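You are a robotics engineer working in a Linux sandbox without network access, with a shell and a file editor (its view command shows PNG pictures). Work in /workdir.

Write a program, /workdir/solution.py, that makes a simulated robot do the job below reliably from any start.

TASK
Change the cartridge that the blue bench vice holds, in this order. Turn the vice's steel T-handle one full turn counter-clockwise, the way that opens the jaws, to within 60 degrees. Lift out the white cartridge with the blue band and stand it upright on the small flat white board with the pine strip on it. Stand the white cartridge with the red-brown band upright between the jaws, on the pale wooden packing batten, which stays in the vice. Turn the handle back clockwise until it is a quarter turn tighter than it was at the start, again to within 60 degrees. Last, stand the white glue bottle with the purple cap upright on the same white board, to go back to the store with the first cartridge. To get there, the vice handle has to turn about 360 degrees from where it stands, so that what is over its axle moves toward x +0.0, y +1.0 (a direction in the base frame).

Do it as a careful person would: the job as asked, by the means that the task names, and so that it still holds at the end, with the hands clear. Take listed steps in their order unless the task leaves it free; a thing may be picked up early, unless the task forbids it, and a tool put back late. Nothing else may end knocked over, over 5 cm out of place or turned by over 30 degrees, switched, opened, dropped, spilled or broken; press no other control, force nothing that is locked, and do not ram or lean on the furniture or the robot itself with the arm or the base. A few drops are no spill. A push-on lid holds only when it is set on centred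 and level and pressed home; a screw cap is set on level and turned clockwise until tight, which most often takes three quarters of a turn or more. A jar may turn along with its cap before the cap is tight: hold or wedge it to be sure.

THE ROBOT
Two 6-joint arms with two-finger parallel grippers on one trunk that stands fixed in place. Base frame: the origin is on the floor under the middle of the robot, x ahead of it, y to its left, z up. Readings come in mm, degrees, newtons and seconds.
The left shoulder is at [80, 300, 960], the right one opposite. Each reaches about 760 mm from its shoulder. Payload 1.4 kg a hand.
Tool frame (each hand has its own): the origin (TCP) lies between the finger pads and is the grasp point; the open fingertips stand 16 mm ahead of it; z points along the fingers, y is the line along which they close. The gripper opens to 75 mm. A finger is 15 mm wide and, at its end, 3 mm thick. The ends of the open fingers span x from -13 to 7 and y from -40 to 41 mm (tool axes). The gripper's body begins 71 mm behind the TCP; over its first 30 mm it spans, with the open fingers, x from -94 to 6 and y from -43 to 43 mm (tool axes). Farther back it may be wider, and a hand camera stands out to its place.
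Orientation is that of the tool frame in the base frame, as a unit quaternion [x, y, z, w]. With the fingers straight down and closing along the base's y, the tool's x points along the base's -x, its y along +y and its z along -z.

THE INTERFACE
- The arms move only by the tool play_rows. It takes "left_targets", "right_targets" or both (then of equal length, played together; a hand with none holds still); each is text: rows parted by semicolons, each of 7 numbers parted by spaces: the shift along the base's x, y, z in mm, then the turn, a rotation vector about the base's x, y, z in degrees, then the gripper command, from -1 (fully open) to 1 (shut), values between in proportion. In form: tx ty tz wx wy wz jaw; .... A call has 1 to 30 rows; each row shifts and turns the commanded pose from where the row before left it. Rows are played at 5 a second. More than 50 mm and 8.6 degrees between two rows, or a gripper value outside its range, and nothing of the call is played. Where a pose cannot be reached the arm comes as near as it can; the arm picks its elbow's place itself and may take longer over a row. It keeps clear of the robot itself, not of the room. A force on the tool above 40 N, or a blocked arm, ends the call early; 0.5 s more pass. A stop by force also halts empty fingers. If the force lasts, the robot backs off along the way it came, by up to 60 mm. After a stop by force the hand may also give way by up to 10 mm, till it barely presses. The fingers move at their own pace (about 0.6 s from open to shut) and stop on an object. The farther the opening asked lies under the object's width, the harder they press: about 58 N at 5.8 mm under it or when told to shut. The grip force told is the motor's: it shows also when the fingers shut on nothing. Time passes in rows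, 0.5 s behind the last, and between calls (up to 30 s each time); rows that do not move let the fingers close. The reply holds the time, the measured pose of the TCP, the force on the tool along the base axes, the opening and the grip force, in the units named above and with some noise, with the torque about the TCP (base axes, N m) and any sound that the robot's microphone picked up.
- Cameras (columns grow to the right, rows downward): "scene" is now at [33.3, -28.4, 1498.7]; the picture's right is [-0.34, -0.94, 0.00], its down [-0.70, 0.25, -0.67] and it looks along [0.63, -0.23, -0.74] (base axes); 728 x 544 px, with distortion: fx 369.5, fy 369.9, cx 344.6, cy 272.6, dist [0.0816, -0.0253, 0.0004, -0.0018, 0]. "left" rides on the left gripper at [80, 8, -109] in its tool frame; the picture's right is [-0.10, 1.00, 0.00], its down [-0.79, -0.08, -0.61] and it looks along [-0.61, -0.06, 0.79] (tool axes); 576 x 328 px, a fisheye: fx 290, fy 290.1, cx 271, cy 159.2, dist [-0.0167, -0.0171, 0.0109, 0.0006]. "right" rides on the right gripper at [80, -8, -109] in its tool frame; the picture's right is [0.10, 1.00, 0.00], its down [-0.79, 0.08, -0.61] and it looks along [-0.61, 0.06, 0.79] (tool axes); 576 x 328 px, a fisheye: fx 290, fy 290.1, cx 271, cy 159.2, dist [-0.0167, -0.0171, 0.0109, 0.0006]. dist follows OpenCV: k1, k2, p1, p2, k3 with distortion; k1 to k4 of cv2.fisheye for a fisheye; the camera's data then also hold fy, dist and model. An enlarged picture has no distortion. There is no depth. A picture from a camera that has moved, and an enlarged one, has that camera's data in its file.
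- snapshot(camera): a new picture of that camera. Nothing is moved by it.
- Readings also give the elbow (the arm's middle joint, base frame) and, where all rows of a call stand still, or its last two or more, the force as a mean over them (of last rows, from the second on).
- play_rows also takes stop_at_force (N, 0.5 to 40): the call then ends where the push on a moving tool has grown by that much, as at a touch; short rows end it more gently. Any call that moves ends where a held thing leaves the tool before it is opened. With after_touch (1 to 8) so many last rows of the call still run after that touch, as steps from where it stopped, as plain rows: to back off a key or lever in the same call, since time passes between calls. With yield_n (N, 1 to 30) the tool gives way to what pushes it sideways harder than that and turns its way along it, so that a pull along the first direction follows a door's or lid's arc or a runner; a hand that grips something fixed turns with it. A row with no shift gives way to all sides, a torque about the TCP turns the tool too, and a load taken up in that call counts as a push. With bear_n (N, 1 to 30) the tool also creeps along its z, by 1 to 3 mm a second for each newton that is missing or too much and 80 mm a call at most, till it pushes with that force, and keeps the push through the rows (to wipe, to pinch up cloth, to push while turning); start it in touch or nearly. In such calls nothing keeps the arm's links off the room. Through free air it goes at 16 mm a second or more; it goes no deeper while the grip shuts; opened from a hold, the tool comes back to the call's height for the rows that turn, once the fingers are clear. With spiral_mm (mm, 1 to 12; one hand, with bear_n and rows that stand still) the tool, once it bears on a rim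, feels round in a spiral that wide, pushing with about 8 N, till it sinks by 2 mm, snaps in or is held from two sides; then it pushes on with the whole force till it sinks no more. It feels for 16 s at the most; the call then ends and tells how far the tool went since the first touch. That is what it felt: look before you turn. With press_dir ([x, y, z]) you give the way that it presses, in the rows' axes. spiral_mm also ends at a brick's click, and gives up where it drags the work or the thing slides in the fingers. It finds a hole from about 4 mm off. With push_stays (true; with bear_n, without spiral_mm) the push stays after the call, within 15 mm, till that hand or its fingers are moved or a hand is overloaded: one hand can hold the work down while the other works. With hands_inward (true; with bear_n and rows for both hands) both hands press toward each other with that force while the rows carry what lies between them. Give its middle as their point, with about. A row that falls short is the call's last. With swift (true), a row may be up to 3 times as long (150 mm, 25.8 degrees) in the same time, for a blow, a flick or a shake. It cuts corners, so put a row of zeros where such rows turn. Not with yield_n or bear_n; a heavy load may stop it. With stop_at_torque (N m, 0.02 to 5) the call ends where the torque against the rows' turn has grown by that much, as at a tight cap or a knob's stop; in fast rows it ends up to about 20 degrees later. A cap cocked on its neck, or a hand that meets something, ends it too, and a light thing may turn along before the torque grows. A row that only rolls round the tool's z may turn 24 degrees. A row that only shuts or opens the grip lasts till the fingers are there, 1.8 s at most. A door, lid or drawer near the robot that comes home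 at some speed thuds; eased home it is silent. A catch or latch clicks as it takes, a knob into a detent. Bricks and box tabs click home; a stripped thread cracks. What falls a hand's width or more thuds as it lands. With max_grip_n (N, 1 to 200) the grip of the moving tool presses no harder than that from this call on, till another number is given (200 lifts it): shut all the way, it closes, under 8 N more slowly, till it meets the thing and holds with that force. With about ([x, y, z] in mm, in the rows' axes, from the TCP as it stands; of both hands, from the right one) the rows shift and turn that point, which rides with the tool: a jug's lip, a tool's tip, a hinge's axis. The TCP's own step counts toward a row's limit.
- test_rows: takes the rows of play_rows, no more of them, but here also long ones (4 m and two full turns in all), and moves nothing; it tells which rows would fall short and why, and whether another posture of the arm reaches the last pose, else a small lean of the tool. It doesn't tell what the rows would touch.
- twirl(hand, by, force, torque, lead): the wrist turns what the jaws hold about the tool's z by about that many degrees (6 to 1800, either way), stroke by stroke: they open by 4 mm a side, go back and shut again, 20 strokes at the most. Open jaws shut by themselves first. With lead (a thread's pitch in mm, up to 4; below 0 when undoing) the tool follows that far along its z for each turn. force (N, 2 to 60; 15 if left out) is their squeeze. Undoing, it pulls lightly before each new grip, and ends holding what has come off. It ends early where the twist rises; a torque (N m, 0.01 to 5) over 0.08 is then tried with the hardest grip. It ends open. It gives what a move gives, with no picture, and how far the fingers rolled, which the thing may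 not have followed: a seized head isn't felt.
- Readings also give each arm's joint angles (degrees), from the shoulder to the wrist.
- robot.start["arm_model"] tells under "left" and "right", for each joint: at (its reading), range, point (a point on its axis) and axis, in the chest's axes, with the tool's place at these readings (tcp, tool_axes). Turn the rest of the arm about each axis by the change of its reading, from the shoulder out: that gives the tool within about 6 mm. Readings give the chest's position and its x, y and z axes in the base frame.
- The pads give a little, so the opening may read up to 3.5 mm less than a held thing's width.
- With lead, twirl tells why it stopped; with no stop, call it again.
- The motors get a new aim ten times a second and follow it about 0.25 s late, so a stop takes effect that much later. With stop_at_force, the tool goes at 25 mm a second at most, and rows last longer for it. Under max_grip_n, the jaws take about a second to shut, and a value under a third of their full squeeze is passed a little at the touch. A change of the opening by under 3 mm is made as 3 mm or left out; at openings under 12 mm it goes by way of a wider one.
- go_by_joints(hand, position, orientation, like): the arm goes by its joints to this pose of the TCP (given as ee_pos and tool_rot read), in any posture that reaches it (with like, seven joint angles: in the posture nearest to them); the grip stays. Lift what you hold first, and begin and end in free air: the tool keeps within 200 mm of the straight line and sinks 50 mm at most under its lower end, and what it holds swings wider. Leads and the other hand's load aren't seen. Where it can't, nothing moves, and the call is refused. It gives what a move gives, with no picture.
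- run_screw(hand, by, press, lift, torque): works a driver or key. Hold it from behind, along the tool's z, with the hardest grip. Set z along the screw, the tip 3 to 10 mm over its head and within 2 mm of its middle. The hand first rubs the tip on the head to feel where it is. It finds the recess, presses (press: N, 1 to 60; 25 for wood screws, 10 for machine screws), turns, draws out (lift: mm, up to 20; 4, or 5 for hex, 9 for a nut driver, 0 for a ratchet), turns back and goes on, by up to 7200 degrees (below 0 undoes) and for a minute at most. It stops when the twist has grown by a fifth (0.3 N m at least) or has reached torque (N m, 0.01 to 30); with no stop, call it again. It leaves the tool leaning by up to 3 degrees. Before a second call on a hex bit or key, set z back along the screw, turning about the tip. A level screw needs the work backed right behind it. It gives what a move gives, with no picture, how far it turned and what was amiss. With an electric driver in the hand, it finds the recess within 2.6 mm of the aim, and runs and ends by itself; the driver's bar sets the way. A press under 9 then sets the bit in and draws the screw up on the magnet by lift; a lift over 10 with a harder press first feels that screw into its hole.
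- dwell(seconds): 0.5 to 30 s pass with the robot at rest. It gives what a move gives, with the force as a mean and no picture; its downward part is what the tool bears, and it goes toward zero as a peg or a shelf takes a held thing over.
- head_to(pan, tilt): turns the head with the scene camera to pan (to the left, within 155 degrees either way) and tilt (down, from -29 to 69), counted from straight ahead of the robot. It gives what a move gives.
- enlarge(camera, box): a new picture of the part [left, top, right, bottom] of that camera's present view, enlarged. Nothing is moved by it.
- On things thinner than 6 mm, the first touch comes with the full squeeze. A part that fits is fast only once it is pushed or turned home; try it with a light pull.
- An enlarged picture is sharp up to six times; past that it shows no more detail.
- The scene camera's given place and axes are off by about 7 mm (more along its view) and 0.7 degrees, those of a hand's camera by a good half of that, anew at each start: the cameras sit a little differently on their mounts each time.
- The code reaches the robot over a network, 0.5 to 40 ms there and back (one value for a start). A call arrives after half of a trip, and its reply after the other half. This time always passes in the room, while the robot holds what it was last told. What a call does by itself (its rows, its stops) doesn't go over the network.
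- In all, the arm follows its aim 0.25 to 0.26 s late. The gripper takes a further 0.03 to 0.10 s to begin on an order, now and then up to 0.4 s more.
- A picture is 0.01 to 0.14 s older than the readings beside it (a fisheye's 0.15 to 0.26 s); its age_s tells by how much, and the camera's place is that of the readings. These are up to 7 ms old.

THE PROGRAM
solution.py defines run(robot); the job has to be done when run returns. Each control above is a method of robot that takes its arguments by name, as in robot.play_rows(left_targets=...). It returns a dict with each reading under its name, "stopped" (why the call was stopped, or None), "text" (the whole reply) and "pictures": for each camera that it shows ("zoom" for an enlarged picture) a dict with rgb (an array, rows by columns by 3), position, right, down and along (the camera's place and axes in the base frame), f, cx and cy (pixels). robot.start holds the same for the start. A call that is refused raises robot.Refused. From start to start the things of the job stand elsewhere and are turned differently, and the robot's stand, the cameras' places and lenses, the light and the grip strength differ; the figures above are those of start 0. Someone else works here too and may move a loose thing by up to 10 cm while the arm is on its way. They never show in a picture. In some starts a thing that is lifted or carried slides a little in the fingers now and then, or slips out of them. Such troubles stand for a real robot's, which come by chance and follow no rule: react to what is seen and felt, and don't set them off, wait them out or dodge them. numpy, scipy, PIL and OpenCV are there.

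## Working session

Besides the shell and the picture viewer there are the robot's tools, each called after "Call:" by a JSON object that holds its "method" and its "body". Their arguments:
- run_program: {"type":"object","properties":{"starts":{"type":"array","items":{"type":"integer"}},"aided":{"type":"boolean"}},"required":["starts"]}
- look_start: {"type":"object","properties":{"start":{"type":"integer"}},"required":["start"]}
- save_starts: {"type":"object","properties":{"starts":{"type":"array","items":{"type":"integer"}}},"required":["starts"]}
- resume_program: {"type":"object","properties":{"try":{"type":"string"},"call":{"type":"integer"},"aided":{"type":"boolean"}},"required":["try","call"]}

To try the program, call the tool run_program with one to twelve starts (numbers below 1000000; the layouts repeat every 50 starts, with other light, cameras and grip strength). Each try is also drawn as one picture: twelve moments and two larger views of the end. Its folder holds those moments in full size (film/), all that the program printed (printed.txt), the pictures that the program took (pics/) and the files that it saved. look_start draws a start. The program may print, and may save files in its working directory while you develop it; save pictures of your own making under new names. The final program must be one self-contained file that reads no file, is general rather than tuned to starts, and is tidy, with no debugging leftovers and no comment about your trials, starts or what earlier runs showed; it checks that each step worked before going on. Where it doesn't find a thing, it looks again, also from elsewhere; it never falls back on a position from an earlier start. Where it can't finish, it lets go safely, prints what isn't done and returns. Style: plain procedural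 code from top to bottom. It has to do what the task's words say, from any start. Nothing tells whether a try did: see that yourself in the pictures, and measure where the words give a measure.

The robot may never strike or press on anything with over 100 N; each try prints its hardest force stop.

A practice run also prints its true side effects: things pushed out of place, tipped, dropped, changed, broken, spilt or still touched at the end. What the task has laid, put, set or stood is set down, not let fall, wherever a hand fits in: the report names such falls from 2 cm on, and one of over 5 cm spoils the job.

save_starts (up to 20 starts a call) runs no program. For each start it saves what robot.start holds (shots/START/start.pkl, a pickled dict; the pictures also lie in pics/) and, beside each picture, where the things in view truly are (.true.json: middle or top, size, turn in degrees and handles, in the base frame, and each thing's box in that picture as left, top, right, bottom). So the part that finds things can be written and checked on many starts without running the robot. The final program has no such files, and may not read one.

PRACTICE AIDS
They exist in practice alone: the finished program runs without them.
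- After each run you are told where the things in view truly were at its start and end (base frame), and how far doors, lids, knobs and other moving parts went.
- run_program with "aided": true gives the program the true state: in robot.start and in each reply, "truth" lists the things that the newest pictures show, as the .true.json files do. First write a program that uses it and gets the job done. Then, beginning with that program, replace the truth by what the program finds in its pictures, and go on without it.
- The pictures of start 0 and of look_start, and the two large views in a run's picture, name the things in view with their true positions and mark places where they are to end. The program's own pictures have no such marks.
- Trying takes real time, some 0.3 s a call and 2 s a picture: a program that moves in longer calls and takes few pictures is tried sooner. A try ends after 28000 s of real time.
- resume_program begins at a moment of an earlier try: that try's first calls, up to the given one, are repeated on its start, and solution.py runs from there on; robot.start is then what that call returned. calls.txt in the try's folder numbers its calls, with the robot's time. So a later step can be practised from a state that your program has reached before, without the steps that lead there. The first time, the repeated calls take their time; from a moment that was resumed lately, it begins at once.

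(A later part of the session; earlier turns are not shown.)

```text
   crank 3 11.2 f 9.2 r 81.4 u -1.9
   crank -1 9.6 f 11.2 r 81.4 u -2.2
   crank -2 8.2 f 13.2 r 81.0 u -2.2
   crank -4 7.3 f 15.3 r 81.0 u -2.7
   crank -5 6.5 f 17.5 r 81.0 u -2.8
   crank -6 5.6 f 19.7 r 80.8 u -2.9
   crank -6 4.8 f 21.9 r 80.5 u -3.4
STOP 261 stopped in row 4 (right hand): the arm was blocked (hand on something outside); the commanded pose is now the measured one
stroke right [ 0.4 -0.  -0.9] 4.845425535813035 -90.15457446418696
 handle thought 5 true 12
   crank 0 7.0 f 9.2 r 81.3 u -1.8
   crank -5 5.5 f 11.2 r 81.3 u -2.2
   crank -6 4.3 f 13.4 r 81.2 u -2.4
   crank -8 3.3 f 15.6 r 81.3 u -2.7
   crank -9 2.2 f 17.8 r 81.2 u -3.0
   crank -10 1.0 f 20.1 r 81.1 u -3.2
   crank -11 -3.9 f 21.5 r 81.7 u -3.7
   crank -16 -11.6 f 22.5 r 82.9 u -4.3
   crank -24 -19.9 f 23.4 r 84.0 u -4.5
   crank -44 -62.7 f 17.5 r 92.7 u -3.5
   crank -87 -91.4 f 16.4 r 90.5 u -1.7
handle thought -91.43394978861247 true -86.29999999999995
  sees red [3. 3. 0.] 0
bottle {'merit': np.float64(42.56263265182489), 'hand': 'left', 'pitch': 8.0, 'take': (np.float64(-1.9131351786811253), 8.0), 'put': (np.float64(10.687865345716688), 8.0), 'spot': -55.0}
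  true-pred [-0.   0.7  0.5] tilt 0 w 29.1
  true-pred [-0.8  0.5 -1.9] tilt 0 w 29.1
  true-pred [ 2.9 -3.  -9.1] tilt 2 w 28.3
   way off [ 0.9 -0.6 -0.1]
   down off [ 2.2 -1.   3. ]
   lower 23.4 1.2 1.3
   lower 24.2 0.8 -0.7
   stands off [-2.8  0.2  7.1]
  sees bottle [-6.2 -9.4  0. ] 0

start 6: the program ran to its end; ended at 390 s after 251 calls; force stops 0; side effects: none; picture: runs/009_start6/film.png
truly, at the start (base frame, mm): vice handle middle [351.0, -210.0, 777.0], turned to 720.0 degrees (shut 0.0, open 4900.0); silicone cartridge middle [512.0, -190.0, 940.0], turned 0.0 degrees; cleated board middle [720.0, -31.0, 868.0], turned 90.0 degrees; adhesive cartridge middle [602.0, 250.0, 977.0], turned 64.0 degrees; pale batten middle [511.0, -210.0, 808.0], turned 0.0 degrees; glue bottle middle [576.0, 125.0, 947.0], turned 85.0 degrees; vice jaw middle [472.0, -210.0, 813.0], slid to 6.0 (shut -2.0, open 55.0); worktop end piece middle [770.0, -281.0, 914.0], turned 0.0 degrees; pine cleat middle [720.0, -31.0, 886.0], turned 90.0 degrees
truly, at the end (base frame, mm): vice handle middle [352.0, -210.0, 777.0], turned to 808.7 degrees (shut 0.0, open 4900.0); silicone cartridge middle [650.0, -88.0, 994.0], turned 6.0 degrees; cleated board middle [720.0, -31.0, 868.0], turned 90.0 degrees; adhesive cartridge middle [512.0, -196.0, 940.0], turned 30.0 degrees; pale batten middle [512.0, -210.0, 808.0], turned 0.0 degrees; glue bottle middle [652.0, 75.0, 964.0], turned 83.0 degrees
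truly, parts that move: vice handle turns from 0 (shut) to 4900 (open) degrees: 720 at the start, 356.1 to 808.7 on the way, 808.7 at the end; vice jaw slides from -2 (shut) to 55 (open) mm: 6 at the start, 2 to 7 on the way, 7 at the end; left cleat screw slides from -1 (shut) to 27 (open) mm: 26 at the start, 26 to 26 on the way, 26 at the end; right cleat screw slides from -1 (shut) to 27 (open) mm: 26 at the start, 26 to 26 on the way, 26 at the end; back right carcass screw slides from -1 (shut) to 23 (open) mm: 0 at the start, 0 to 0 on the way, 0 at the end; front right carcass screw slides from -1 (shut) to 23 (open) mm: 0 at the start, 0 to 0 on the way, 0 at the end
454604), 'hand': 'left', 'pitch': 24.0, 'take': (np.float64(-5.270670751640953), 24.0), 'put': (np.float64(-47.898576799281706), 24.0), 'spot': 1}
  true-pred [0.  0.5 0.5] tilt 0 w 46.9
  true-pred [-0.4 -0.  -2.8] tilt 1 w 46.7
  true-pred [-1.8 -1.8 -5.8] tilt 2 w 46.0
   way off [-0.2  0.5  1. ]
   way off [-0.7 -1.  -1.4]
   way off [-0.5  0.4 -0.9]
   way off [0.2 0.8 0.9]
   way off [-0.4 -0.2 -2.1]
   down off [ 0.  -1.2  2.6]
   lower 27.7 0.9 1.6
   lower 28.0 1.2 -0.8
   stands off [-2.3  2.1  6.7]
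  sees red [-2.  3.  0.] 0
stroke right [ 0. -0. -1.] 3.8999999999999773 -86.10000000000002
 handle thought 364 true 364
   crank -8 -8.3 f 8.3 r 81.5 u -0.2
   crank -32 -34.8 f 7.5 r 81.5 u 0.2
   crank -59 -60.0 f 6.9 r 80.9 u -0.3
   crank -84 -84.4 f 6.5 r 80.2 u -0.5
stroke right [ 0.  0. -1.] 95.55535849173225 -89.44464150826775
 handle thought 276 true 277
   crank 85 89.7 f 9.8 r 81.0 u -0.3
   crank 78 77.9 f 10.0 r 80.4 u 0.7
   crank 54 52.6 f 9.4 r 81.3 u 1.0
   crank 29 27.1 f 9.0 r 82.5 u 0.9
   crank 3 1.6 f 8.6 r 83.9 u 0.6
   crank -22 -26.6 f 7.2 r 82.9 u 0.1
   crank -51 -49.2 f 8.0 r 81.0 u 0.8
   crank -73 -73.0 f 8.2 r 78.9 u 0.8
   crank -89 -90.9 f 6.8 r 77.4 u 0.8
stroke right [ 0.  0. -1.] 89.14497491066584 -90.85502508933416
 handle thought 89 true 90
   crank 78 83.2 f 10.6 r 79.9 u 0.8
   crank 71 72.8 f 11.6 r 79.9 u 1.3
   crank 49 53.4 f 13.4 r 80.0 u 1.3
   crank 29 46.7 f 18.4 r 79.0 u 1.6
   crank 23 44.3 f 19.1 r 78.1 u 1.7
   crank 20 43.4 f 19.1 r 77.8 u 1.5
   crank 19 43.4 f 19.1 r 77.7 u 1.6
stroke right [ 0.   0.5 -0.9] 43.37461795820539 -91.62538204179461
 handle thought 43 true 47
   crank 35 37.5 f 10.5 r 79.9 u 0.4
   crank 13 14.5 f 10.9 r 81.4 u 0.3
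   crank -10 -8.8 f 11.1 r 83.6 u -0.0
   crank -33 -30.8 f 11.8 r 84.8 u -0.2
   crank -55 -55.4 f 11.5 r 84.5 u -0.6
   crank -79 -78.9 f 11.9 r 82.7 u -0.8
   crank -92 -88.1 f 15.3 r 81.2 u -1.1
handle thought -88.14035483607788 true -88.70000000000005
  sees red [ 4. -1.  0.] 0
bottle {'merit': np.float64(52.554084086997236), 'hand': 'left', 'pitch': 24.0, 'take': (np.float64(-18.734227595905764), 24.0), 'put': (np.float64(-20.830387555272647), 24.0), 'spot': 105.0}
  true-pred [-0.1 -1.2  0.5] tilt 1 w 29.0
  true-pred [ 0.3 -0.3 -1.1] tilt 1 w 29.0
  true-pred [ 0.7 -0.1 -1.7] tilt 1 w 29.0
   way off [ 0.3  0.  -1.9]
   down off [ 0.5 -0.3 -3.3]
   lower 22.6 0.7 1.3
   lower 22.4 0.7 -0.7
   stands off [-3.   1.1  1.3]
  sees bottle [-2.  1.  0.] 0

start 7: the program ran to its end; ended at 317 s after 213 calls; force stops 0; side effects: none; picture: runs/009_start7/film.png
truly, at the start (base frame, mm): vice handle middle [201.0, -560.0, 777.0], turned to 720.0 degrees (shut 0.0, open 4900.0); silicone cartridge middle [362.0, -540.0, 940.0], turned 0.0 degrees; cleated board middle [546.0, -500.0, 868.0], turned 90.0 degrees; adhesive cartridge middle [459.0, -221.0, 977.0], turned 38.0 degrees; pale batten middle [361.0, -560.0, 808.0], turned 0.0 degrees; glue bottle middle [550.0, -286.0, 947.0], turned 107.0 degrees; vice jaw middle [322.0, -560.0, 813.0], slid to 6.0 (shut -2.0, open 55.0); pine cleat middle [546.0, -500.0, 886.0], turned 90.0 degrees; worktop end piece middle [596.0, -750.0, 914.0], turned 0.0 degrees
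truly, at the end (base frame, mm): vice handle middle [202.0, -560.0, 777.0], turned to 805.0 degrees (shut 0.0, open 4900.0); silicone cartridge middle [479.0, -498.0, 994.0], turned 13.0 degrees; cleated board middle [546.0, -500.0, 868.0], turned 90.0 degrees; adhesive cartridge middle [362.0, -571.0, 940.0], turned 0.0 degrees; pale batten middle [362.0, -560.0, 808.0], turned 0.0 degrees; glue bottle middle [484.0, -394.0, 964.0], turned 40.0 degrees; vice jaw middle [323.0, -560.0, 813.0], slid to 6.9 (shut -2.0, open 55.0)
truly, parts that move: vice handle turns from 0 (shut) to 4900 (open) degrees: 720 at the start, 362.7 to 805 on the way, 805 at the end; vice jaw slides from -2 (shut) to 55 (open) mm: 6 at the start, 2 to 6.9 on the way, 6.9 at the end; right cleat screw slides from -1 (shut) to 27 (open) mm: 26 at the start, 26 to 26 on the way, 26 at the end; left cleat screw slides from -1 (shut) to 27 (open) mm: 26 at the start, 26 to 26 on the way, 26 at the end; back right carcass screw slides from -1 (shut) to 23 (open) mm: 0 at the start, 0 to 0 on the way, 0 at the end; front right carcass screw slides from -1 (shut) to 23 (open) mm: 0 at the start, 0 to 0 on the way, 0 at the end
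spot': 0.0}
  true-pred [-1.4 -1.3  0.5] tilt 2 w 45.8
  true-pred [-2.7 -1.8 -0.8] tilt 1 w 45.8
  true-pred [-3.7 -3.5  0.2] tilt 1 w 45.8
   way off [ 0.3  0.2 -0.8]
   down off [-1.   0.5 -1. ]
   lower 19.3 4.9 1.6
   lower 19.0 0.9 -0.8
   stands off [-3.4  1.8 -0.7]
  sees blue [-6.  1.  0.] 1
red {'merit': np.float64(47.74925417637487), 'hand': 'right', 'pitch': 24.0, 'take': (np.float64(11.199429661150218), 24.0), 'put': (np.float64(-42.197548480133214), 24.0), 'spot': -1}
  true-pred [-0.   0.2  0.5] tilt 0 w 46.2
  true-pred [-0.5  0.1 -2. ] tilt 1 w 46.2
  true-pred [-0.2 -4.5 -5.8] tilt 2 w 46.0
   way off [-0.6  0.5 -0.4]
   way off [ 1.7 -1.6  0.8]
   way off [-0.2 -0.  -0.7]
   way off [0.1 1.7 0.3]
   way off [-0.6  1.5 -0.1]
   down off [-0.6  1.8 -0.5]
   lower 19.6 1.4 1.6
   lower 19.3 0.8 -0.8
   stands off [-1.   3.2  3.3]
stroke right [ 0. -0. -1.] -2.6999999999999886 -102.69999999999999
 handle thought 357 true 357
   crank -15 -20.7 f 8.1 r 82.9 u -1.7
   crank -45 -47.6 f 7.3 r 82.4 u -1.1
   crank -72 -73.7 f 6.2 r 81.9 u -0.6
   crank -98 -97.5 f 6.3 r 81.1 u 0.1
   crank -103 -104.7 f 5.4 r 80.5 u 0.7
stroke right [ 0. -0. -1.] 75.3304390908122 -104.6695609091878
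 handle thought 255 true 258
   crank 66 69.6 f 8.2 r 81.2 u -0.5
   crank 46 47.4 f 8.8 r 82.1 u -0.5
   crank 23 21.6 f 8.4 r 83.7 u 0.1
   crank -2 -6.1 f 7.8 r 84.3 u 0.8
   crank -30 -30.5 f 7.7 r 83.1 u 1.5
   crank -54 -53.4 f 8.1 r 81.1 u 1.8
   crank -77 -77.4 f 8.1 r 79.3 u 2.1
   crank -101 -102.7 f 7.4 r 78.0 u 2.3
stroke right [ 0. -0. -1.] 77.27850664809523 -87.72149335190477
 handle thought 77 true 79
   crank 67 70.5 f 8.6 r 81.5 u -0.7
   crank 46 51.5 f 10.1 r 82.2 u -0.9
   crank 27 40.6 f 12.8 r 82.3 u -1.3
   crank 17 25.2 f 14.4 r 83.1 u -1.0
   crank 1 -6.8 f 13.0 r 84.9 u 0.1
   crank -31 -31.1 f 12.9 r 83.8 u 0.4
   crank -55 -55.5 f 12.8 r 81.8 u 1.0
   crank -79 -79.4 f 12.9 r 79.6 u 1.7
   crank -88 -85.4 f 14.3 r 79.0 u 1.7
handle thought -85.41233664138014 true -85.0
bottle {'merit': np.float64(44.480436246384954), 'hand': 'right', 'pitch': 24.0, 'take': (np.float64(1.6365770416167182), 24.0), 'put': (np.float64(-65.24528947313286), 24.0), 'spot': 105.0}
  true-pred [-0.  -0.9  0.5] tilt 0 w 29.0
  true-pred [-0.6 -0.7 -1.3] tilt 1 w 29.0
  true-pred [ 0.6 -2.6 -6.4] tilt 3 w 29.0
   way off [-0.8 -0.2  0. ]
   down off [ 3.  -0.1  0.8]
   lower 10.4 0.4 1.3
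   lower 10.3 0.6 -0.7
   stands off [ 3.2 -0.1  5.8]
  sees bottle [4. 1. 0.] 0

start 13: the program ran to its end; ended at 509 s after 302 calls; force stops 0; side effects: none; picture: runs/009_start13/film.png
truly, at the start (base frame, mm): vice handle middle [574.0, -148.0, 777.0], turned to 720.0 degrees (shut 0.0, open 4900.0); silicone cartridge middle [672.0, -20.0, 940.0], turned 45.0 degrees; cleated board middle [733.0, 215.0, 868.0], turned 135.0 degrees; adhesive cartridge middle [479.0, 327.0, 977.0], turned 36.0 degrees; pale batten middle [687.0, -35.0, 808.0], turned 45.0 degrees; glue bottle middle [561.0, 407.0, 947.0], turned -145.0 degrees; vice jaw middle [659.0, -62.0, 813.0], slid to 6.0 (shut -2.0, open 55.0); pine cleat middle [733.0, 215.0, 886.0], turned 135.0 degrees
truly, at the end (base frame, mm): vice handle middle [574.0, -147.0, 777.0], turned to 805.2 degrees (shut 0.0, open 4900.0); silicone cartridge middle [686.0, 178.0, 994.0], turned 83.0 degrees; cleated board middle [733.0, 215.0, 868.0], turned 135.0 degrees; adhesive cartridge middle [676.0, -22.0, 940.0], turned 15.0 degrees; pale batten middle [687.0, -34.0, 808.0], turned 45.0 degrees; glue bottle middle [609.0, 241.0, 964.0], turned -179.0 degrees
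truly, parts that move: vice handle turns from 0 (shut) to 4900 (open) degrees: 720 at the start, 367.5 to 805.2 on the way, 805.2 at the end; vice jaw slides from -2 (shut) to 55 (open) mm: 6 at the start, 2.1 to 6.9 on the way, 6.9 at the end; right cleat screw slides from -1 (shut) to 27 (open) mm: 26 at the start, 26 to 26 on the way, 26 at the end; back right carcass screw slides from -1 (shut) to 23 (open) mm: 0 at the start, 0 to 0 on the way, 0 at the end; front right carcass screw slides from -1 (shut) to 23 (open) mm: 0 at the start, 0 to 0 on the way, 0 at the end; left cleat screw slides from -1 (shut) to 27 (open) mm: 26 at the start, 26 to 26 on the way, 26 at the end
59 -58.5 f 7.3 r 83.7 u -1.7
   crank -79 -79.1 f 7.3 r 84.6 u -1.2
stroke right [ 0.4 -0.  -0.9] 100.94668050929806 -89.05331949070194
 handle thought 101 true 106
   crank 94 99.8 f 8.9 r 83.2 u 2.0
   crank 88 92.4 f 10.2 r 82.7 u 2.2
   crank 80 84.0 f 11.1 r 80.6 u 1.5
   crank 60 63.7 f 11.8 r 79.9 u 0.8
   crank 40 43.1 f 12.4 r 79.8 u 0.1
   crank 19 32.4 f 14.7 r 79.1 u -1.2
   crank 8 25.6 f 17.7 r 78.7 u -1.9
   crank 2 17.4 f 19.4 r 79.0 u -2.4
   crank -7 10.5 f 19.8 r 79.3 u -3.3
   crank -14 8.5 f 19.8 r 78.7 u -3.7
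   crank -15 7.9 f 19.8 r 78.7 u -3.7
stroke right [ 0.4 -0.  -0.9] 7.861419803326129 -92.13858019667387
 handle thought 8 true 23
stroke right [ 0.4 -0.  -0.9] 22.799999999999955 -92.20000000000005
 handle thought 23 true 23
   crank 11 17.4 f 10.6 r 80.9 u -0.9
   crank 5 14.8 f 12.3 r 80.9 u -1.0
   crank 3 13.9 f 14.3 r 80.4 u -1.4
   crank 2 12.2 f 16.2 r 81.0 u -1.4
STOP 232 stopped in row 4 (right hand): the arm was blocked (hand on something outside); the commanded pose is now the measured one
stroke right [ 0.4 -0.  -0.9] 12.210702123880452 -87.78929787611955
 handle thought 12 true 17
   crank 5 11.6 f 10.7 r 81.1 u -1.0
   crank 0 9.5 f 12.6 r 80.8 u -1.3
   crank -2 8.0 f 14.5 r 81.0 u -1.4
   crank -4 7.1 f 16.7 r 80.6 u -1.6
   crank -5 5.9 f 18.7 r 80.6 u -1.9
   crank -6 4.2 f 20.8 r 80.9 u -2.1
STOP 247 stopped in row 4 (right hand): the arm was blocked (hand on something outside); the commanded pose is now the measured one
stroke right [ 0.4 -0.  -0.9] 4.210530393428655 -90.78946960657134
 handle thought 4 true 9
   crank -3 4.0 f 10.8 r 81.7 u -1.3
   crank -8 2.3 f 12.9 r 81.4 u -1.6
   crank -10 1.0 f 15.0 r 81.6 u -2.0
   crank -11 -0.2 f 17.2 r 81.4 u -2.3
   crank -12 -2.6 f 19.2 r 81.7 u -2.3
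   crank -15 -9.0 f 20.4 r 82.5 u -2.6
   crank -21 -18.9 f 20.9 r 84.1 u -3.1
   crank -43 -60.9 f 15.8 r 90.5 u -2.2
   crank -85 -88.9 f 14.9 r 86.8 u -1.0
handle thought -88.85801898883938 true -85.20000000000005
  sees red [2. 2. 0.] 0
bottle {'merit': np.float64(46.630625130939116), 'hand': 'left', 'pitch': 24.0, 'take': (np.float64(12.05570065530887), 24.0), 'put': (np.float64(-20.938034433714122), 24.0), 'spot': 105.0}
  true-pred [ 1.1 -3.3  0.5] tilt 0 w 30.8
  true-pred [ 1.  -2.7 -1.7] tilt 0 w 30.8
  true-pred [ 0.7  1.7 -0.9] tilt 1 w 30.8
   way off [ 0.4 -0.8 -0. ]
   down off [-1.3 -0.8  2.2]
   lower 18.8 8.0 1.3
   lower 18.4 0.8 -0.7
   stands off [-4.6 -0.2 -0.5]
  sees bottle [-3.1 -1.6  0. ] 0

start 26: the program ran to its end; ended at 337 s after 222 calls; force stops 0; side effects: none; picture: runs/009_start26/film.png
truly, at the start (base frame, mm): vice handle middle [301.0, -510.0, 777.0], turned to 720.0 degrees (shut 0.0, open 4900.0); silicone cartridge middle [462.0, -490.0, 940.0], turned 0.0 degrees; cleated board middle [670.0, -366.0, 868.0], turned 90.0 degrees; adhesive cartridge middle [551.0, -55.0, 977.0], turned -25.0 degrees; pale batten middle [461.0, -510.0, 808.0], turned 0.0 degrees; glue bottle middle [551.0, -134.0, 947.0], turned 83.0 degrees; vice jaw middle [422.0, -510.0, 813.0], slid to 6.0 (shut -2.0, open 55.0)
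truly, at the end (base frame, mm): vice handle middle [302.0, -510.0, 777.0], turned to 802.7 degrees (shut 0.0, open 4900.0); silicone cartridge middle [604.0, -372.0, 994.0], turned 19.0 degrees; cleated board middle [670.0, -366.0, 868.0], turned 90.0 degrees; adhesive cartridge middle [462.0, -496.0, 940.0], turned -120.0 degrees; pale batten middle [462.0, -510.0, 808.0], turned 0.0 degrees; glue bottle middle [597.0, -271.0, 964.0], turned 40.0 degrees
truly, parts that move: vice handle turns from 0 (shut) to 4900 (open) degrees: 720 at the start, 351.4 to 802.7 on the way, 802.7 at the end; vice jaw slides from -2 (shut) to 55 (open) mm: 6 at the start, 1.9 to 6.9 on the way, 6.9 at the end; left cleat screw slides from -1 (shut) to 27 (open) mm: 26 at the start, 26 to 26 on the way, 26 at the end; back right carcass screw slides from -1 (shut) to 23 (open) mm: 0 at the start, 0 to 0 on the way, 0 at the end; front right carcass screw slides from -1 (shut) to 23 (open) mm: 0 at the start, 0 to 0 on the way, 0 at the end; right cleat screw slides from -1 (shut) to 27 (open) mm: 26 at the start, 26 to 26 on the way, 26 at the end
red [-0.5  1.   0.5] tilt 1 w 45.6
  true-pred [-1.7 -1.  -2. ] tilt 1 w 45.6
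  true-pred [-0.8 -3.7 -1.4] tilt 2 w 45.6
   way off [-0.8  0.5 -1.9]
   down off [-0.9 -0.1  0.3]
   lower 23.3 5.3 1.6
   lower 23.9 1.0 -0.8
   stands off [-2.5 -0.5  0.1]
  sees blue [-4. -6.  0.] 0
red {'merit': np.float64(21.601015062070587), 'hand': 'right', 'pitch': 32.0, 'take': (np.float64(79.0183553605927), 32.0), 'put': (np.float64(-26.335410003881346), 32.0), 'spot': 1}
  true-pred [ 4.3 -0.2  0.5] tilt 0 w 47.0
  true-pred [ 3.4  0.5 -0.6] tilt 0 w 47.0
  true-pred [-1.7 -1.6 -2.1] tilt 1 w 46.7
   way off [ 0.7 -0.5  0.8]
   way off [-1.   0.1 -0.4]
   way off [ 0.4  0.4 -0.7]
   way off [2.3 0.4 1. ]
   way off [ 1.8 -2.1  2.6]
   down off [ 0.6 -1.7  2.4]
   lower 18.5 6.0 1.6
   lower 17.5 0.8 -0.8
   stands off [-0.9  0.9  1.7]
  sees red [-2.  2.  0.] 0
stroke right [ 0. -0. -1.] 8.600000000000023 -91.39999999999998
 handle thought 369 true 369
   crank -3 -6.0 f 8.9 r 82.5 u 0.4
   crank -30 -33.6 f 8.0 r 82.8 u 0.0
   crank -58 -58.9 f 7.5 r 82.0 u -0.3
   crank -83 -82.9 f 7.4 r 80.1 u 0.6
   crank -91 -92.1 f 7.0 r 80.0 u 0.8
stroke right [ 0. -0. -1.] 87.86805645143255 -87.13194354856745
 handle thought 268 true 270
   crank 78 82.5 f 10.5 r 82.4 u 0.4
   crank 71 72.2 f 11.7 r 81.5 u 1.3
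   crank 48 48.3 f 11.8 r 82.1 u 2.1
   crank 24 19.7 f 10.7 r 83.3 u 1.9
   crank -4 -13.2 f 8.9 r 83.4 u 1.8
   crank -37 -41.8 f 7.6 r 82.1 u 1.0
   crank -66 -65.8 f 7.6 r 80.4 u 0.7
   crank -87 -87.6 f 7.4 r 78.2 u 1.2
stroke right [ 0.  -0.3 -1. ] 92.4005222318055 -87.5994777681945
 handle thought 92 true 92
   crank 80 83.8 f 11.0 r 81.9 u 0.9
   crank 60 61.8 f 11.8 r 82.1 u 1.7
   crank 38 38.6 f 12.0 r 82.3 u 2.1
   crank 15 9.5 f 10.9 r 83.1 u 2.3
   crank -15 -15.3 f 10.8 r 83.2 u 1.3
   crank -39 -36.9 f 11.8 r 82.6 u 0.5
   crank -61 -61.0 f 11.6 r 81.4 u 0.2
   crank -85 -84.9 f 11.7 r 79.9 u -0.1
handle thought -84.87940013114039 true -82.70000000000005
  sees red [4. 0. 0.] 0
bottle {'merit': np.float64(44.87879205096198), 'hand': 'right', 'pitch': 24.0, 'take': (np.float64(18.679651701527863), 24.0), 'put': (np.float64(-25.89941371559419), 24.0), 'spot': 105.0}
  true-pred [ 3.  -4.1  0.5] tilt 3 w 28.4
  true-pred [ 2.  -3.9 -1.3] tilt 3 w 28.4
  true-pred [-2.  -5.9 -0.2] tilt 3 w 28.4
   way off [ 1.8 -0.7  1.5]
   down off [ 0.9 -0.8  1. ]
   lower 16.8 6.7 1.3
   lower 16.5 0.6 -0.7
   stands off [-3.4  0.4 -0.2]
  sees bottle [ -7. -10.   0.] 0

start 9: the program ran to its end; ended at 362 s after 238 calls; force stops 1, the hardest at 40 N; side effects: none; picture: runs/009_start9/film.png
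truly, at the start (base frame, mm): vice handle middle [251.0, -510.0, 777.0], turned to 720.0 degrees (shut 0.0, open 4900.0); silicone cartridge middle [412.0, -490.0, 940.0], turned 0.0 degrees; cleated board middle [620.0, -332.0, 868.0], turned 90.0 degrees; adhesive cartridge middle [492.0, -56.0, 977.0], turned -176.0 degrees; pale batten middle [411.0, -510.0, 808.0], turned 0.0 degrees; glue bottle middle [485.0, -133.0, 947.0], turned 147.0 degrees; vice jaw middle [372.0, -510.0, 813.0], slid to 6.0 (shut -2.0, open 55.0)
truly, at the end (base frame, mm): vice handle middle [252.0, -510.0, 777.0], turned to 806.7 degrees (shut 0.0, open 4900.0); silicone cartridge middle [553.0, -331.0, 994.0], turned 10.0 degrees; cleated board middle [620.0, -332.0, 868.0], turned 90.0 degrees; adhesive cartridge middle [412.0, -492.0, 940.0], turned 90.0 degrees; pale batten middle [412.0, -510.0, 808.0], turned 0.0 degrees; glue bottle middle [554.0, -228.0, 964.0], turned 116.0 degrees
truly, parts that move: vice handle turns from 0 (shut) to 4900 (open) degrees: 720 at the start, 346.2 to 806.7 on the way, 806.7 at the end; vice jaw slides from -2 (shut) to 55 (open) mm: 6 at the start, 1.8 to 7 on the way, 7 at the end; right cleat screw slides from -1 (shut) to 27 (open) mm: 26 at the start, 26 to 26 on the way, 26 at the end; left cleat screw slides from -1 (shut) to 27 (open) mm: 26 at the start, 26 to 26 on the way, 26 at the end; back right carcass screw slides from -1 (shut) to 23 (open) mm: 0 at the start, 0 to 0 on the way, 0 at the end; front right carcass screw slides from -1 (shut) to 23 (open) mm: 0 at the start, 0 to 0 on the way, 0 at the end
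 [-0.4  0.1 -1.6]
   lower 21.8 4.1 1.6
   lower 21.7 1.3 -0.8
   stands off [-2.3  0.6 -0.9]
  sees blue [-7.  0.  0.] 1
red {'merit': np.float64(30.09772702543944), 'hand': 'right', 'pitch': 40.0, 'take': (np.float64(74.45840478666514), 40.0), 'put': (np.float64(-6.997461208368382), 40.0), 'spot': 1}
  true-pred [-0.1  0.   0.5] tilt 0 w 47.3
  true-pred [-0.1  0.1 -0.9] tilt 0 w 47.3
  true-pred [ 4.2  1.1 -4.2] tilt 1 w 47.3
   way off [1.4 0.3 0.1]
   way off [ 0.3 -0.5 -0.5]
   way off [ 2.2 -0.7  0.5]
   way off [-1.7  1.7 -0.8]
   way off [-1.   0.2  1.1]
   down off [-0.5 -0.9  0.9]
   lower 13.3 3.6 1.6
   lower 13.2 0.4 -0.8
   stands off [-1.8 -1.   2.9]
  sees red [0. 6. 0.] 0
stroke right [-0.   0.3 -1. ] 13.699999999999989 -126.30000000000001
 handle thought 374 true 374
   crank 2 6.6 f 9.1 r 80.8 u -0.3
   crank -5 -2.0 f 9.8 r 81.2 u -0.0
   crank -26 -29.8 f 9.0 r 82.6 u 0.2
   crank -54 -59.0 f 7.6 r 83.7 u -0.3
   crank -83 -84.2 f 7.1 r 83.3 u 0.2
   crank -108 -109.4 f 6.5 r 81.6 u -0.3
   crank -126 -127.9 f 5.9 r 81.8 u -0.6
stroke right [-0.   0.5 -0.9] 52.11151122930289 -132.8884887706971
 handle thought 232 true 235
   crank 43 46.6 f 9.1 r 81.7 u -0.5
   crank 23 21.9 f 8.8 r 82.1 u 0.2
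   crank -2 -2.2 f 8.8 r 84.2 u 0.1
   crank -26 -26.4 f 8.7 r 85.4 u 0.4
   crank -50 -56.3 f 7.5 r 84.7 u 0.5
   crank -80 -81.9 f 7.0 r 82.4 u 0.6
   crank -106 -103.4 f 8.1 r 78.8 u 0.6
   crank -127 -124.6 f 9.5 r 76.8 u 0.3
   crank -133 -128.8 f 11.2 r 76.5 u 0.0
   crank -133 -130.9 f 12.1 r 76.4 u -0.1
stroke right [ 0. -0. -1.] 49.12612186042318 -90.87387813957682
 handle thought 49 true 49
   crank 37 41.2 f 7.9 r 80.4 u -0.2
   crank 17 22.6 f 9.0 r 81.6 u 0.0
   crank -1 2.2 f 9.7 r 83.1 u -0.1
   crank -22 -17.5 f 10.6 r 83.7 u -0.3
   crank -41 -39.4 f 11.2 r 83.6 u -0.7
   crank -63 -62.8 f 11.5 r 83.2 u -1.5
   crank -87 -83.4 f 13.8 r 81.4 u -1.6
   crank -91 -87.7 f 16.0 r 80.6 u -1.2
handle thought -87.74755685083662 true -86.70000000000005
  sees red [2. 0. 0.] 0
bottle {'merit': np.float64(45.67827109524411), 'hand': 'left', 'pitch': 8.0, 'take': (np.float64(-23.03421090184083), 8.0), 'put': (np.float64(-54.35122696713315), 8.0), 'spot': 105.0}
  true-pred [-0.8 -0.6  0.5] tilt 1 w 27.5
  true-pred [-0.5 -1.1 -2. ] tilt 2 w 27.5
  true-pred [-0.1 -5.2 -2.8] tilt 2 w 27.5
   way off [0.4 0.6 0. ]
   down off [ 1.2 -0.8 -2. ]
   lower 28.6 1.0 1.3
   lower 28.1 1.4 -0.7
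   stands off [-2.7  1.   1.7]
  sees blue [2. 1. 0.] 0

start 15: the program ran to its end; ended at 523 s after 330 calls; force stops 0; side effects: none; picture: runs/009_start15/film.png
truly, at the start (base frame, mm): vice handle middle [574.0, -218.0, 777.0], turned to 720.0 degrees (shut 0.0, open 4900.0); silicone cartridge middle [672.0, -91.0, 940.0], turned 45.0 degrees; cleated board middle [764.0, 57.0, 868.0], turned 135.0 degrees; adhesive cartridge middle [464.0, 256.0, 977.0], turned 124.0 degrees; pale batten middle [687.0, -105.0, 808.0], turned 45.0 degrees; glue bottle middle [592.0, 244.0, 947.0], turned 46.0 degrees; vice jaw middle [659.0, -133.0, 813.0], slid to 6.0 (shut -2.0, open 55.0); front right carcass screw middle [791.0, 409.0, 1023.0], slid to 0.0 (shut -1.0, open 23.0)
truly, at the end (base frame, mm): vice handle middle [574.0, -218.0, 777.0], turned to 804.0 degrees (shut 0.0, open 4900.0); silicone cartridge middle [714.0, 14.0, 994.0], turned 63.0 degrees; cleated board middle [764.0, 57.0, 868.0], turned 135.0 degrees; adhesive cartridge middle [678.0, -95.0, 940.0], turned 75.0 degrees; pale batten middle [687.0, -105.0, 808.0], turned 45.0 degrees; glue bottle middle [638.0, 82.0, 964.0], turned 18.0 degrees
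truly, parts that move: vice handle turns from 0 (shut) to 4900 (open) degrees: 720 at the start, 363.7 to 804 on the way, 804 at the end; vice jaw slides from -2 (shut) to 55 (open) mm: 6 at the start, 2 to 6.9 on the way, 6.9 at the end; front right carcass screw slides from -1 (shut) to 23 (open) mm: 0 at the start, 0 to 0 on the way, 0 at the end; right cleat screw slides from -1 (shut) to 27 (open) mm: 26 at the start, 26 to 26 on the way, 26 at the end; back right carcass screw slides from -1 (shut) to 23 (open) mm: 0 at the start, 0 to 0 on the way, 0 at the end; left cleat screw slides from -1 (shut) to 27 (open) mm: 26 at the start, 26 to 26 on the way, 26 at the end
 79.7 u -2.0
   crank -4 16.3 f 17.3 r 79.3 u -2.3
   crank -8 13.0 f 17.3 r 79.3 u -2.7
   crank -11 12.1 f 17.3 r 79.3 u -2.8
   crank -12 11.9 f 17.3 r 79.2 u -2.9
stroke right [ 0.4 -0.  -0.9] 11.88286157637745 -88.11713842362255
 handle thought 12 true 22
   crank 10 18.0 f 8.8 r 81.2 u -0.7
   crank 6 16.6 f 10.7 r 81.2 u -0.9
   crank 5 15.4 f 12.6 r 81.1 u -1.1
   crank 3 14.7 f 14.7 r 80.7 u -1.1
   crank 3 13.4 f 16.6 r 80.8 u -1.3
STOP 241 stopped in row 4 (right hand): the arm was blocked (hand on something outside); the commanded pose is now the measured one
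stroke right [ 0.4 -0.  -0.9] 13.438814006995472 -91.56118599300453
 handle thought 13 true 18
   crank 6 14.1 f 8.8 r 81.5 u -1.1
   crank 2 12.5 f 10.7 r 81.7 u -1.1
   crank 0 11.8 f 12.8 r 81.5 u -1.2
   crank 0 10.9 f 14.9 r 81.4 u -1.5
   crank -1 10.1 f 17.0 r 81.1 u -1.7
   crank -2 9.4 f 19.1 r 81.3 u -1.8
STOP 256 stopped in row 4 (right hand): the arm was blocked (hand on something outside); the commanded pose is now the measured one
stroke right [ 0.4 -0.  -0.9] 9.429187146987971 -90.57081285301203
 handle thought 9 true 15
   crank 3 11.0 f 8.9 r 81.4 u -0.8
   crank -1 9.2 f 10.8 r 81.6 u -0.9
   crank -3 8.7 f 13.0 r 81.6 u -1.2
   crank -3 7.7 f 15.1 r 81.3 u -1.4
   crank -4 7.0 f 17.3 r 81.2 u -1.6
   crank -5 6.2 f 19.5 r 81.3 u -2.0
STOP 272 stopped in row 4 (right hand): the arm was blocked (hand on something outside); the commanded pose is now the measured one
stroke right [ 0.4 -0.  -0.9] 6.217478586047292 -88.78252141395271
 handle thought 6 true 12
   crank 0 8.3 f 8.8 r 81.8 u -1.6
   crank -4 6.7 f 10.9 r 81.7 u -1.4
   crank -5 5.6 f 13.0 r 81.6 u -1.6
   crank -6 5.0 f 15.2 r 81.7 u -1.8
   crank -7 4.0 f 17.4 r 81.5 u -2.2
   crank -8 -1.1 f 18.8 r 82.0 u -2.5
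   crank -13 -8.7 f 19.8 r 82.9 u -2.7
   crank -21 -17.2 f 20.6 r 84.2 u -3.2
   crank -41 -57.7 f 15.6 r 90.7 u -2.3
   crank -82 -87.6 f 14.1 r 89.6 u -0.7
handle thought -87.55809415891176 true -84.0
  sees red [3. 3. 0.] 0
bottle {'merit': np.float64(47.482377447124996), 'hand': 'left', 'pitch': 24.0, 'take': (np.float64(-6.009005957494525), 24.0), 'put': (np.float64(-27.77693900509394), 24.0), 'spot': 105.0}
  true-pred [-0.3 -1.7  1.5] tilt 4 w 27.4
  true-pred [-0.4 -1.7 -1.2] tilt 4 w 27.1
  true-pred [-0.7  1.8 -1.7] tilt 4 w 27.1
   way off [-0.6 -0.8 -0.3]
   down off [ 0.3 -1.1 -1.7]
   lower 21.1 2.1 1.3
   lower 21.6 1.6 -0.7
   stands off [-0.  -0.4  0.7]
  sees bottle [-5.1 -2.6  0. ] 0

start 23: the program ran to its end; ended at 472 s after 300 calls; force stops 0; side effects: none; picture: runs/009_start23/film.png
truly, at the start (base frame, mm): vice handle middle [574.0, -218.0, 777.0], turned to 720.0 degrees (shut 0.0, open 4900.0); silicone cartridge middle [672.0, -91.0, 940.0], turned 45.0 degrees; cleated board middle [761.0, 54.0, 868.0], turned 135.0 degrees; adhesive cartridge middle [452.0, 243.0, 977.0], turned -63.0 degrees; pale batten middle [687.0, -105.0, 808.0], turned 45.0 degrees; glue bottle middle [517.0, 183.0, 947.0], turned 19.0 degrees; vice jaw middle [659.0, -133.0, 813.0], slid to 6.0 (shut -2.0, open 55.0); front right carcass screw middle [791.0, 409.0, 1023.0], slid to 0.0 (shut -1.0, open 23.0); pine cleat middle [761.0, 54.0, 886.0], turned 135.0 degrees; back right carcass screw middle [918.0, 282.0, 1023.0], slid to 0.0 (shut -1.0, open 23.0)
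truly, at the end (base frame, mm): vice handle middle [574.0, -218.0, 777.0], turned to 803.0 degrees (shut 0.0, open 4900.0); silicone cartridge middle [715.0, 7.0, 994.0], turned 28.0 degrees; cleated board middle [761.0, 54.0, 868.0], turned 135.0 degrees; adhesive cartridge middle [679.0, -96.0, 940.0], turned -45.0 degrees; pale batten middle [687.0, -105.0, 808.0], turned 45.0 degrees; glue bottle middle [642.0, 81.0, 964.0], turned -32.0 degrees
truly, parts that move: vice handle turns from 0 (shut) to 4900 (open) degrees: 720 at the start, 361.5 to 803 on the way, 803 at the end; vice jaw slides from -2 (shut) to 55 (open) mm: 6 at the start, 2 to 6.9 on the way, 6.9 at the end; front right carcass screw slides from -1 (shut) to 23 (open) mm: 0 at the start, 0 to 0 on the way, 0 at the end; back right carcass screw slides from -1 (shut) to 23 (open) mm: 0 at the start, 0 to 0 on the way, 0 at the end; left cleat screw slides from -1 (shut) to 27 (open) mm: 26 at the start, 26 to 26 on the way, 26 at the end; right cleat screw slides from -1 (shut) to 27 (open) mm: 26 at the start, 26 to 26 on the way, 26 at the end
3 r 82.8 u -2.2
   crank -66 -65.8 f 6.4 r 83.1 u -1.7
   crank -76 -75.8 f 6.5 r 83.4 u -1.2
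stroke right [ 0.4 -0.  -0.9] 104.16832961844037 -90.83167038155963
 handle thought 104 true 108
   crank 96 103.0 f 7.6 r 82.2 u 1.4
   crank 91 95.5 f 9.0 r 81.5 u 1.3
   crank 83 86.2 f 9.7 r 80.2 u 0.9
   crank 62 65.1 f 10.3 r 79.3 u -0.0
   crank 41 40.2 f 10.2 r 79.7 u -1.1
   crank 16 26.1 f 11.8 r 79.1 u -3.2
   crank 2 18.9 f 14.9 r 78.0 u -4.5
   crank -5 14.8 f 18.0 r 76.9 u -5.2
STOP 213 stopped in row 4 (right hand): the arm was blocked (hand on something outside); the commanded pose is now the measured one
stroke right [ 0.4 -0.  -0.9] 14.78917214159776 -90.21082785840224
 handle thought 15 true 22
   crank 10 17.5 f 9.3 r 81.0 u -2.1
   crank 5 15.5 f 11.1 r 80.7 u -2.3
   crank 4 14.4 f 13.1 r 80.5 u -2.8
   crank 2 13.5 f 15.1 r 80.3 u -2.9
   crank 2 12.3 f 17.1 r 80.4 u -3.5
STOP 227 stopped in row 4 (right hand): the arm was blocked (hand on something outside); the commanded pose is now the measured one
stroke right [ 0.4 -0.  -0.9] 12.304504622892836 -87.69549537710716
 handle thought 12 true 17
   crank 5 12.6 f 9.3 r 81.1 u -2.4
   crank 1 11.3 f 11.2 r 80.6 u -2.7
   crank -1 9.8 f 13.2 r 80.7 u -3.0
   crank -2 9.0 f 15.3 r 80.4 u -3.3
   crank -3 8.0 f 17.4 r 80.6 u -3.6
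   crank -4 7.0 f 19.6 r 80.3 u -4.1
STOP 242 stopped in row 4 (right hand): the arm was blocked (hand on something outside); the commanded pose is now the measured one
stroke right [ 0.4 -0.  -0.9] 7.048007015166775 -87.95199298483323
 handle thought 7 true 14
   crank 2 9.8 f 9.3 r 81.1 u -2.3
   crank -2 8.3 f 11.3 r 80.9 u -3.0
   crank -4 7.3 f 13.4 r 80.7 u -3.2
   crank -5 6.3 f 15.6 r 80.4 u -3.6
   crank -6 4.8 f 17.6 r 80.7 u -3.9
   crank -7 -2.3 f 18.6 r 81.7 u -4.3
   crank -14 -9.8 f 19.6 r 82.2 u -4.9
   crank -22 -40.9 f 15.0 r 91.8 u -3.3
   crank -65 -73.1 f 12.4 r 92.1 u -1.9
   crank -88 -88.4 f 12.3 r 89.5 u 0.7
handle thought -88.38816142700188 true -83.0
  sees red [3. 3. 0.] 0
bottle {'merit': np.float64(48.38333771275947), 'hand': 'left', 'pitch': 24.0, 'take': (np.float64(23.139722159208553), 24.0), 'put': (np.float64(-28.133166581008968), 24.0), 'spot': 105.0}
  true-pred [-0.5  0.2  0.5] tilt 1 w 27.6
  true-pred [-0.9 -0.1 -0.8] tilt 1 w 27.6
  true-pred [ 0.8 -4.9 -4.1] tilt 2 w 27.6
   way off [ 0.9  0.  -0.3]
   down off [0.1 0.3 1.7]
   lower 21.9 3.5 1.3
   lower 21.0 1.1 -0.7
   stands off [0.4 0.9 3.1]
  sees bottle [ 1.9 -0.6  0. ] 0

start 28: the program ran to its end; ended at 471 s after 291 calls; force stops 0; side effects: none; picture: runs/009_start28/film.png
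truly, at the start (base frame, mm): vice handle middle [251.0, -510.0, 777.0], turned to 720.0 degrees (shut 0.0, open 4900.0); silicone cartridge middle [412.0, -490.0, 940.0], turned 0.0 degrees; cleated board middle [620.0, -327.0, 868.0], turned 90.0 degrees; adhesive cartridge middle [543.0, -51.0, 977.0], turned 75.0 degrees; pale batten middle [411.0, -510.0, 808.0], turned 0.0 degrees; glue bottle middle [573.0, -123.0, 947.0], turned 11.0 degrees; vice jaw middle [372.0, -510.0, 813.0], slid to 6.0 (shut -2.0, open 55.0)
truly, at the end (base frame, mm): vice handle middle [252.0, -510.0, 777.0], turned to 807.3 degrees (shut 0.0, open 4900.0); silicone cartridge middle [553.0, -321.0, 995.0], turned 10.0 degrees; cleated board middle [620.0, -327.0, 868.0], turned 90.0 degrees; adhesive cartridge middle [412.0, -496.0, 940.0], turned 90.0 degrees; pale batten middle [412.0, -510.0, 808.0], turned 0.0 degrees; glue bottle middle [582.0, -113.0, 947.0], turned 4.0 degrees
truly, parts that move: vice handle turns from 0 (shut) to 4900 (open) degrees: 720 at the start, 359.5 to 807.3 on the way, 807.3 at the end; vice jaw slides from -2 (shut) to 55 (open) mm: 6 at the start, 2 to 7 on the way, 7 at the end; left cleat screw slides from -1 (shut) to 27 (open) mm: 26 at the start, 26 to 26 on the way, 26 at the end; back right carcass screw slides from -1 (shut) to 23 (open) mm: 0 at the start, 0 to 0 on the way, 0 at the end; front right carcass screw slides from -1 (shut) to 23 (open) mm: 0 at the start, 0 to 0 on the way, 0 at the end; right cleat screw slides from -1 (shut) to 27 (open) mm: 26 at the start, 26 to 26 on the way, 26 at the end
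0.4
   crank 24 19.8 f 10.3 r 81.9 u 0.1
   crank -4 -7.6 f 9.4 r 83.7 u -0.1
   crank -32 -36.5 f 8.4 r 84.8 u -0.2
   crank -61 -63.9 f 7.7 r 83.5 u -0.0
   crank -88 -89.3 f 7.2 r 81.5 u 0.0
   crank -113 -111.8 f 7.9 r 77.5 u 0.8
   crank -132 -131.6 f 8.1 r 76.1 u 1.4
stroke right [ 0. -0. -1.] 48.44124055858745 -91.55875944141255
 handle thought 48 true 49
   crank 37 39.8 f 7.9 r 81.0 u -0.6
   crank 16 19.1 f 8.6 r 82.0 u 0.1
   crank -5 -0.5 f 9.4 r 83.0 u -0.2
   crank -25 -21.0 f 10.2 r 83.4 u -0.0
   crank -45 -41.7 f 11.2 r 83.0 u 0.1
   crank -66 -65.4 f 11.4 r 81.8 u -0.2
   crank -89 -84.9 f 14.5 r 80.2 u 0.1
   crank -92 -88.1 f 16.8 r 80.0 u -0.0
handle thought -88.08976545833823 true -87.29999999999995
  sees red [2. 1. 0.] 0
bottle {'merit': np.float64(44.903945122768135), 'hand': 'left', 'pitch': 8.0, 'take': (np.float64(-39.50767544287256), 8.0), 'put': (np.float64(-61.57861797229812), 8.0), 'spot': 105.0}
JUMP 228 glue bottle [573.0, -123.0, 947.0] [577.0, -118.0, 949.0] 4 [array([ 575.5, -127.9, 1002.3]), array([ 142. , -759.5, 1174.1])]
bottle {'merit': np.float64(44.903945122768135), 'hand': 'left', 'pitch': 8.0, 'take': (np.float64(-39.50767544287256), 8.0), 'put': (np.float64(-61.57861797229812), 8.0), 'spot': 105.0}
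JUMP 239 glue bottle [573.0, -123.0, 947.0] [577.0, -118.0, 948.0] 1 [array([ 575.8, -126.8,  998.8]), array([ 141.5, -759.4, 1174.1])]
  sees bottle [3. 4. 0.] 0
bottle {'merit': np.float64(44.903945122768135), 'hand': 'left', 'pitch': 8.0, 'take': (np.float64(-39.07713385437204), 8.0), 'put': (np.float64(-61.57861797229812), 8.0), 'spot': 105.0}
JUMP 254 glue bottle [576.0, -119.0, 948.0] [580.0, -114.0, 948.0] 2 [array([ 578.7, -121.9,  997.8]), array([ 141.2, -759.2, 1174.2])]
JUMP 255 glue bottle [580.0, -114.0, 948.0] [579.0, -119.0, 948.0] 2 [array([ 578.5, -121.7,  996.8]), array([ 141.2, -759.2, 1174.2])]
  sees bottle [2. 2. 0.] 0
bottle {'merit': np.float64(44.903945122768135), 'hand': 'left', 'pitch': 8.0, 'take': (np.float64(-38.83473611209398), 8.0), 'put': (np.float64(-61.57861797229812), 8.0), 'spot': 105.0}
JUMP 268 glue bottle [581.0, -113.0, 948.0] [579.0, -119.0, 948.0] 2 [array([ 580.3, -120.8,  998.1]), array([ 141. , -759. , 1174.5])]
bottle {'merit': np.float64(44.903945122768135), 'hand': 'left', 'pitch': 8.0, 'take': (np.float64(-38.71361972407528), 8.0), 'put': (np.float64(-61.57861797229812), 8.0), 'spot': 105.0}
  sees bottle [3. 3. 0.] 0
TROUBLE the glue bottle doesn't get to its place

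start 11: the program ran to its end; ended at 363 s after 232 calls; force stops 0; side effects: none; picture: runs/009_start11/film.png
truly, at the start (base frame, mm): vice handle middle [503.0, -148.0, 777.0], turned to 720.0 degrees (shut 0.0, open 4900.0); silicone cartridge middle [602.0, -20.0, 940.0], turned 45.0 degrees; cleated board middle [694.0, 129.0, 868.0], turned 135.0 degrees; adhesive cartridge middle [383.0, 311.0, 977.0], turned 159.0 degrees; pale batten middle [616.0, -35.0, 808.0], turned 45.0 degrees; glue bottle middle [478.0, 221.0, 947.0], turned 178.0 degrees; vice jaw middle [588.0, -62.0, 813.0], slid to 6.0 (shut -2.0, open 55.0); pine cleat middle [694.0, 129.0, 886.0], turned 135.0 degrees
truly, at the end (base frame, mm): vice handle middle [504.0, -147.0, 777.0], turned to 805.1 degrees (shut 0.0, open 4900.0); silicone cartridge middle [642.0, 88.0, 994.0], turned 68.0 degrees; cleated board middle [694.0, 129.0, 868.0], turned 135.0 degrees; adhesive cartridge middle [609.0, -26.0, 940.0], turned 135.0 degrees; pale batten middle [617.0, -34.0, 808.0], turned 45.0 degrees; glue bottle middle [570.0, 158.0, 964.0], turned 137.0 degrees
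truly, parts that move: vice handle turns from 0 (shut) to 4900 (open) degrees: 720 at the start, 358.8 to 805.1 on the way, 805.1 at the end; vice jaw slides from -2 (shut) to 55 (open) mm: 6 at the start, 2 to 6.9 on the way, 6.9 at the end; back right carcass screw slides from -1 (shut) to 23 (open) mm: 0 at the start, 0 to 0 on the way, 0 at the end; left cleat screw slides from -1 (shut) to 27 (open) mm: 26 at the start, 26 to 26 on the way, 26 at the end; right cleat screw slides from -1 (shut) to 27 (open) mm: 26 at the start, 26 to 26 on the way, 26 at the end; front right carcass screw slides from -1 (shut) to 23 (open) mm: 0 at the start, 0 to 0 on the way, 0 at the end
  2.7 -2.4] tilt 2 w 45.8
  true-pred [ 1.5 -0.6 -0.6] tilt 1 w 45.8
   way off [ 0.3 -0.2  0.5]
   down off [-4.7  1.7 -1. ]
   lower 25.3 4.8 1.6
   lower 24.7 1.3 -0.8
   stands off [-10.4   3.5  -0.8]
  sees blue [-8.2  2.8  0. ] 0
red {'merit': np.float64(47.31149265761842), 'hand': 'right', 'pitch': 16.0, 'take': (np.float64(62.13720814618302), 16.0), 'put': (np.float64(26.520456885800364), 16.0), 'spot': 1}
  true-pred [ 5.6 -2.8  0.5] tilt 1 w 45.4
  true-pred [ 4.5 -1.1 -1.8] tilt 1 w 45.4
  true-pred [ 0.5 -1.2  5. ] tilt 2 w 44.9
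   way off [ 0.9 -0.2  2.8]
   way off [-0.2  1.   1.4]
   way off [0.9 0.9 0.5]
   way off [0.7 1.3 1.2]
   way off [ 1.8 -1.   1.3]
   down off [ 0.  -1.2  2.7]
   lower 27.0 10.4 1.6
   lower 26.8 8.3 -0.8
   stands off [-7.1 -1.1 -9.5]
  sees red [-1. -2.  0.] 0
stroke right [ 0. -0. -1.] 1.1999999999999886 -88.80000000000001
 handle thought 361 true 361
   crank -11 -11.1 f 7.7 r 81.4 u -1.5
   crank -35 -39.0 f 6.8 r 81.2 u -1.4
   crank -63 -62.5 f 6.9 r 80.8 u -1.2
   crank -87 -88.3 f 6.4 r 80.0 u -0.6
stroke right [ 0. -0. -1.] 91.73923191762981 -93.26076808237019
 handle thought 272 true 274
   crank 82 91.9 f 10.0 r 81.0 u -0.4
   crank 80 83.5 f 11.6 r 80.9 u 0.5
   crank 59 61.1 f 12.1 r 80.4 u 0.2
   crank 37 35.4 f 11.7 r 81.2 u -0.8
   crank 11 -2.0 f 8.8 r 84.0 u -1.3
   crank -26 -32.8 f 7.3 r 83.9 u -1.7
   crank -57 -58.2 f 6.9 r 83.0 u -1.6
   crank -82 -82.3 f 6.8 r 81.8 u -0.8
   crank -93 -94.6 f 6.4 r 80.8 u -0.5
stroke right [ 0. -0. -1.] 85.35065769753788 -89.64934230246212
 handle thought 85 true 86
   crank 74 81.8 f 10.6 r 79.9 u -0.9
   crank 70 72.2 f 11.6 r 79.4 u -0.3
   crank 48 51.1 f 12.4 r 79.1 u -0.9
   crank 27 39.0 f 15.2 r 78.4 u -2.2
   crank 15 20.1 f 16.4 r 79.5 u -2.6
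   crank -4 -15.2 f 14.0 r 84.3 u -2.7
   crank -39 -43.4 f 13.0 r 84.4 u -2.8
   crank -67 -70.3 f 12.1 r 83.2 u -2.2
   crank -90 -87.7 f 12.7 r 81.6 u -1.2
handle thought -87.70526132809238 true -85.10000000000002
  sees red [3. 3. 0.] 0
bottle {'merit': np.float64(47.16853320531813), 'hand': 'left', 'pitch': 24.0, 'take': (np.float64(19.297607193610098), 24.0), 'put': (np.float64(-23.11729886950394), 24.0), 'spot': 105.0}
  true-pred [0.2 2.2 0.5] tilt 1 w 29.5
  true-pred [-0.3  1.  -1.3] tilt 1 w 29.4
  true-pred [-0.9  1.2 -4. ] tilt 1 w 29.3
   way off [-1.7  1.1 -2.2]
   down off [1.2 0.  1.6]
   lower 18.7 4.0 1.3
   lower 18.2 1.1 -0.7
   stands off [-1.   0.7  2.5]
  sees bottle [-3.1  1.4  0. ] 0
```

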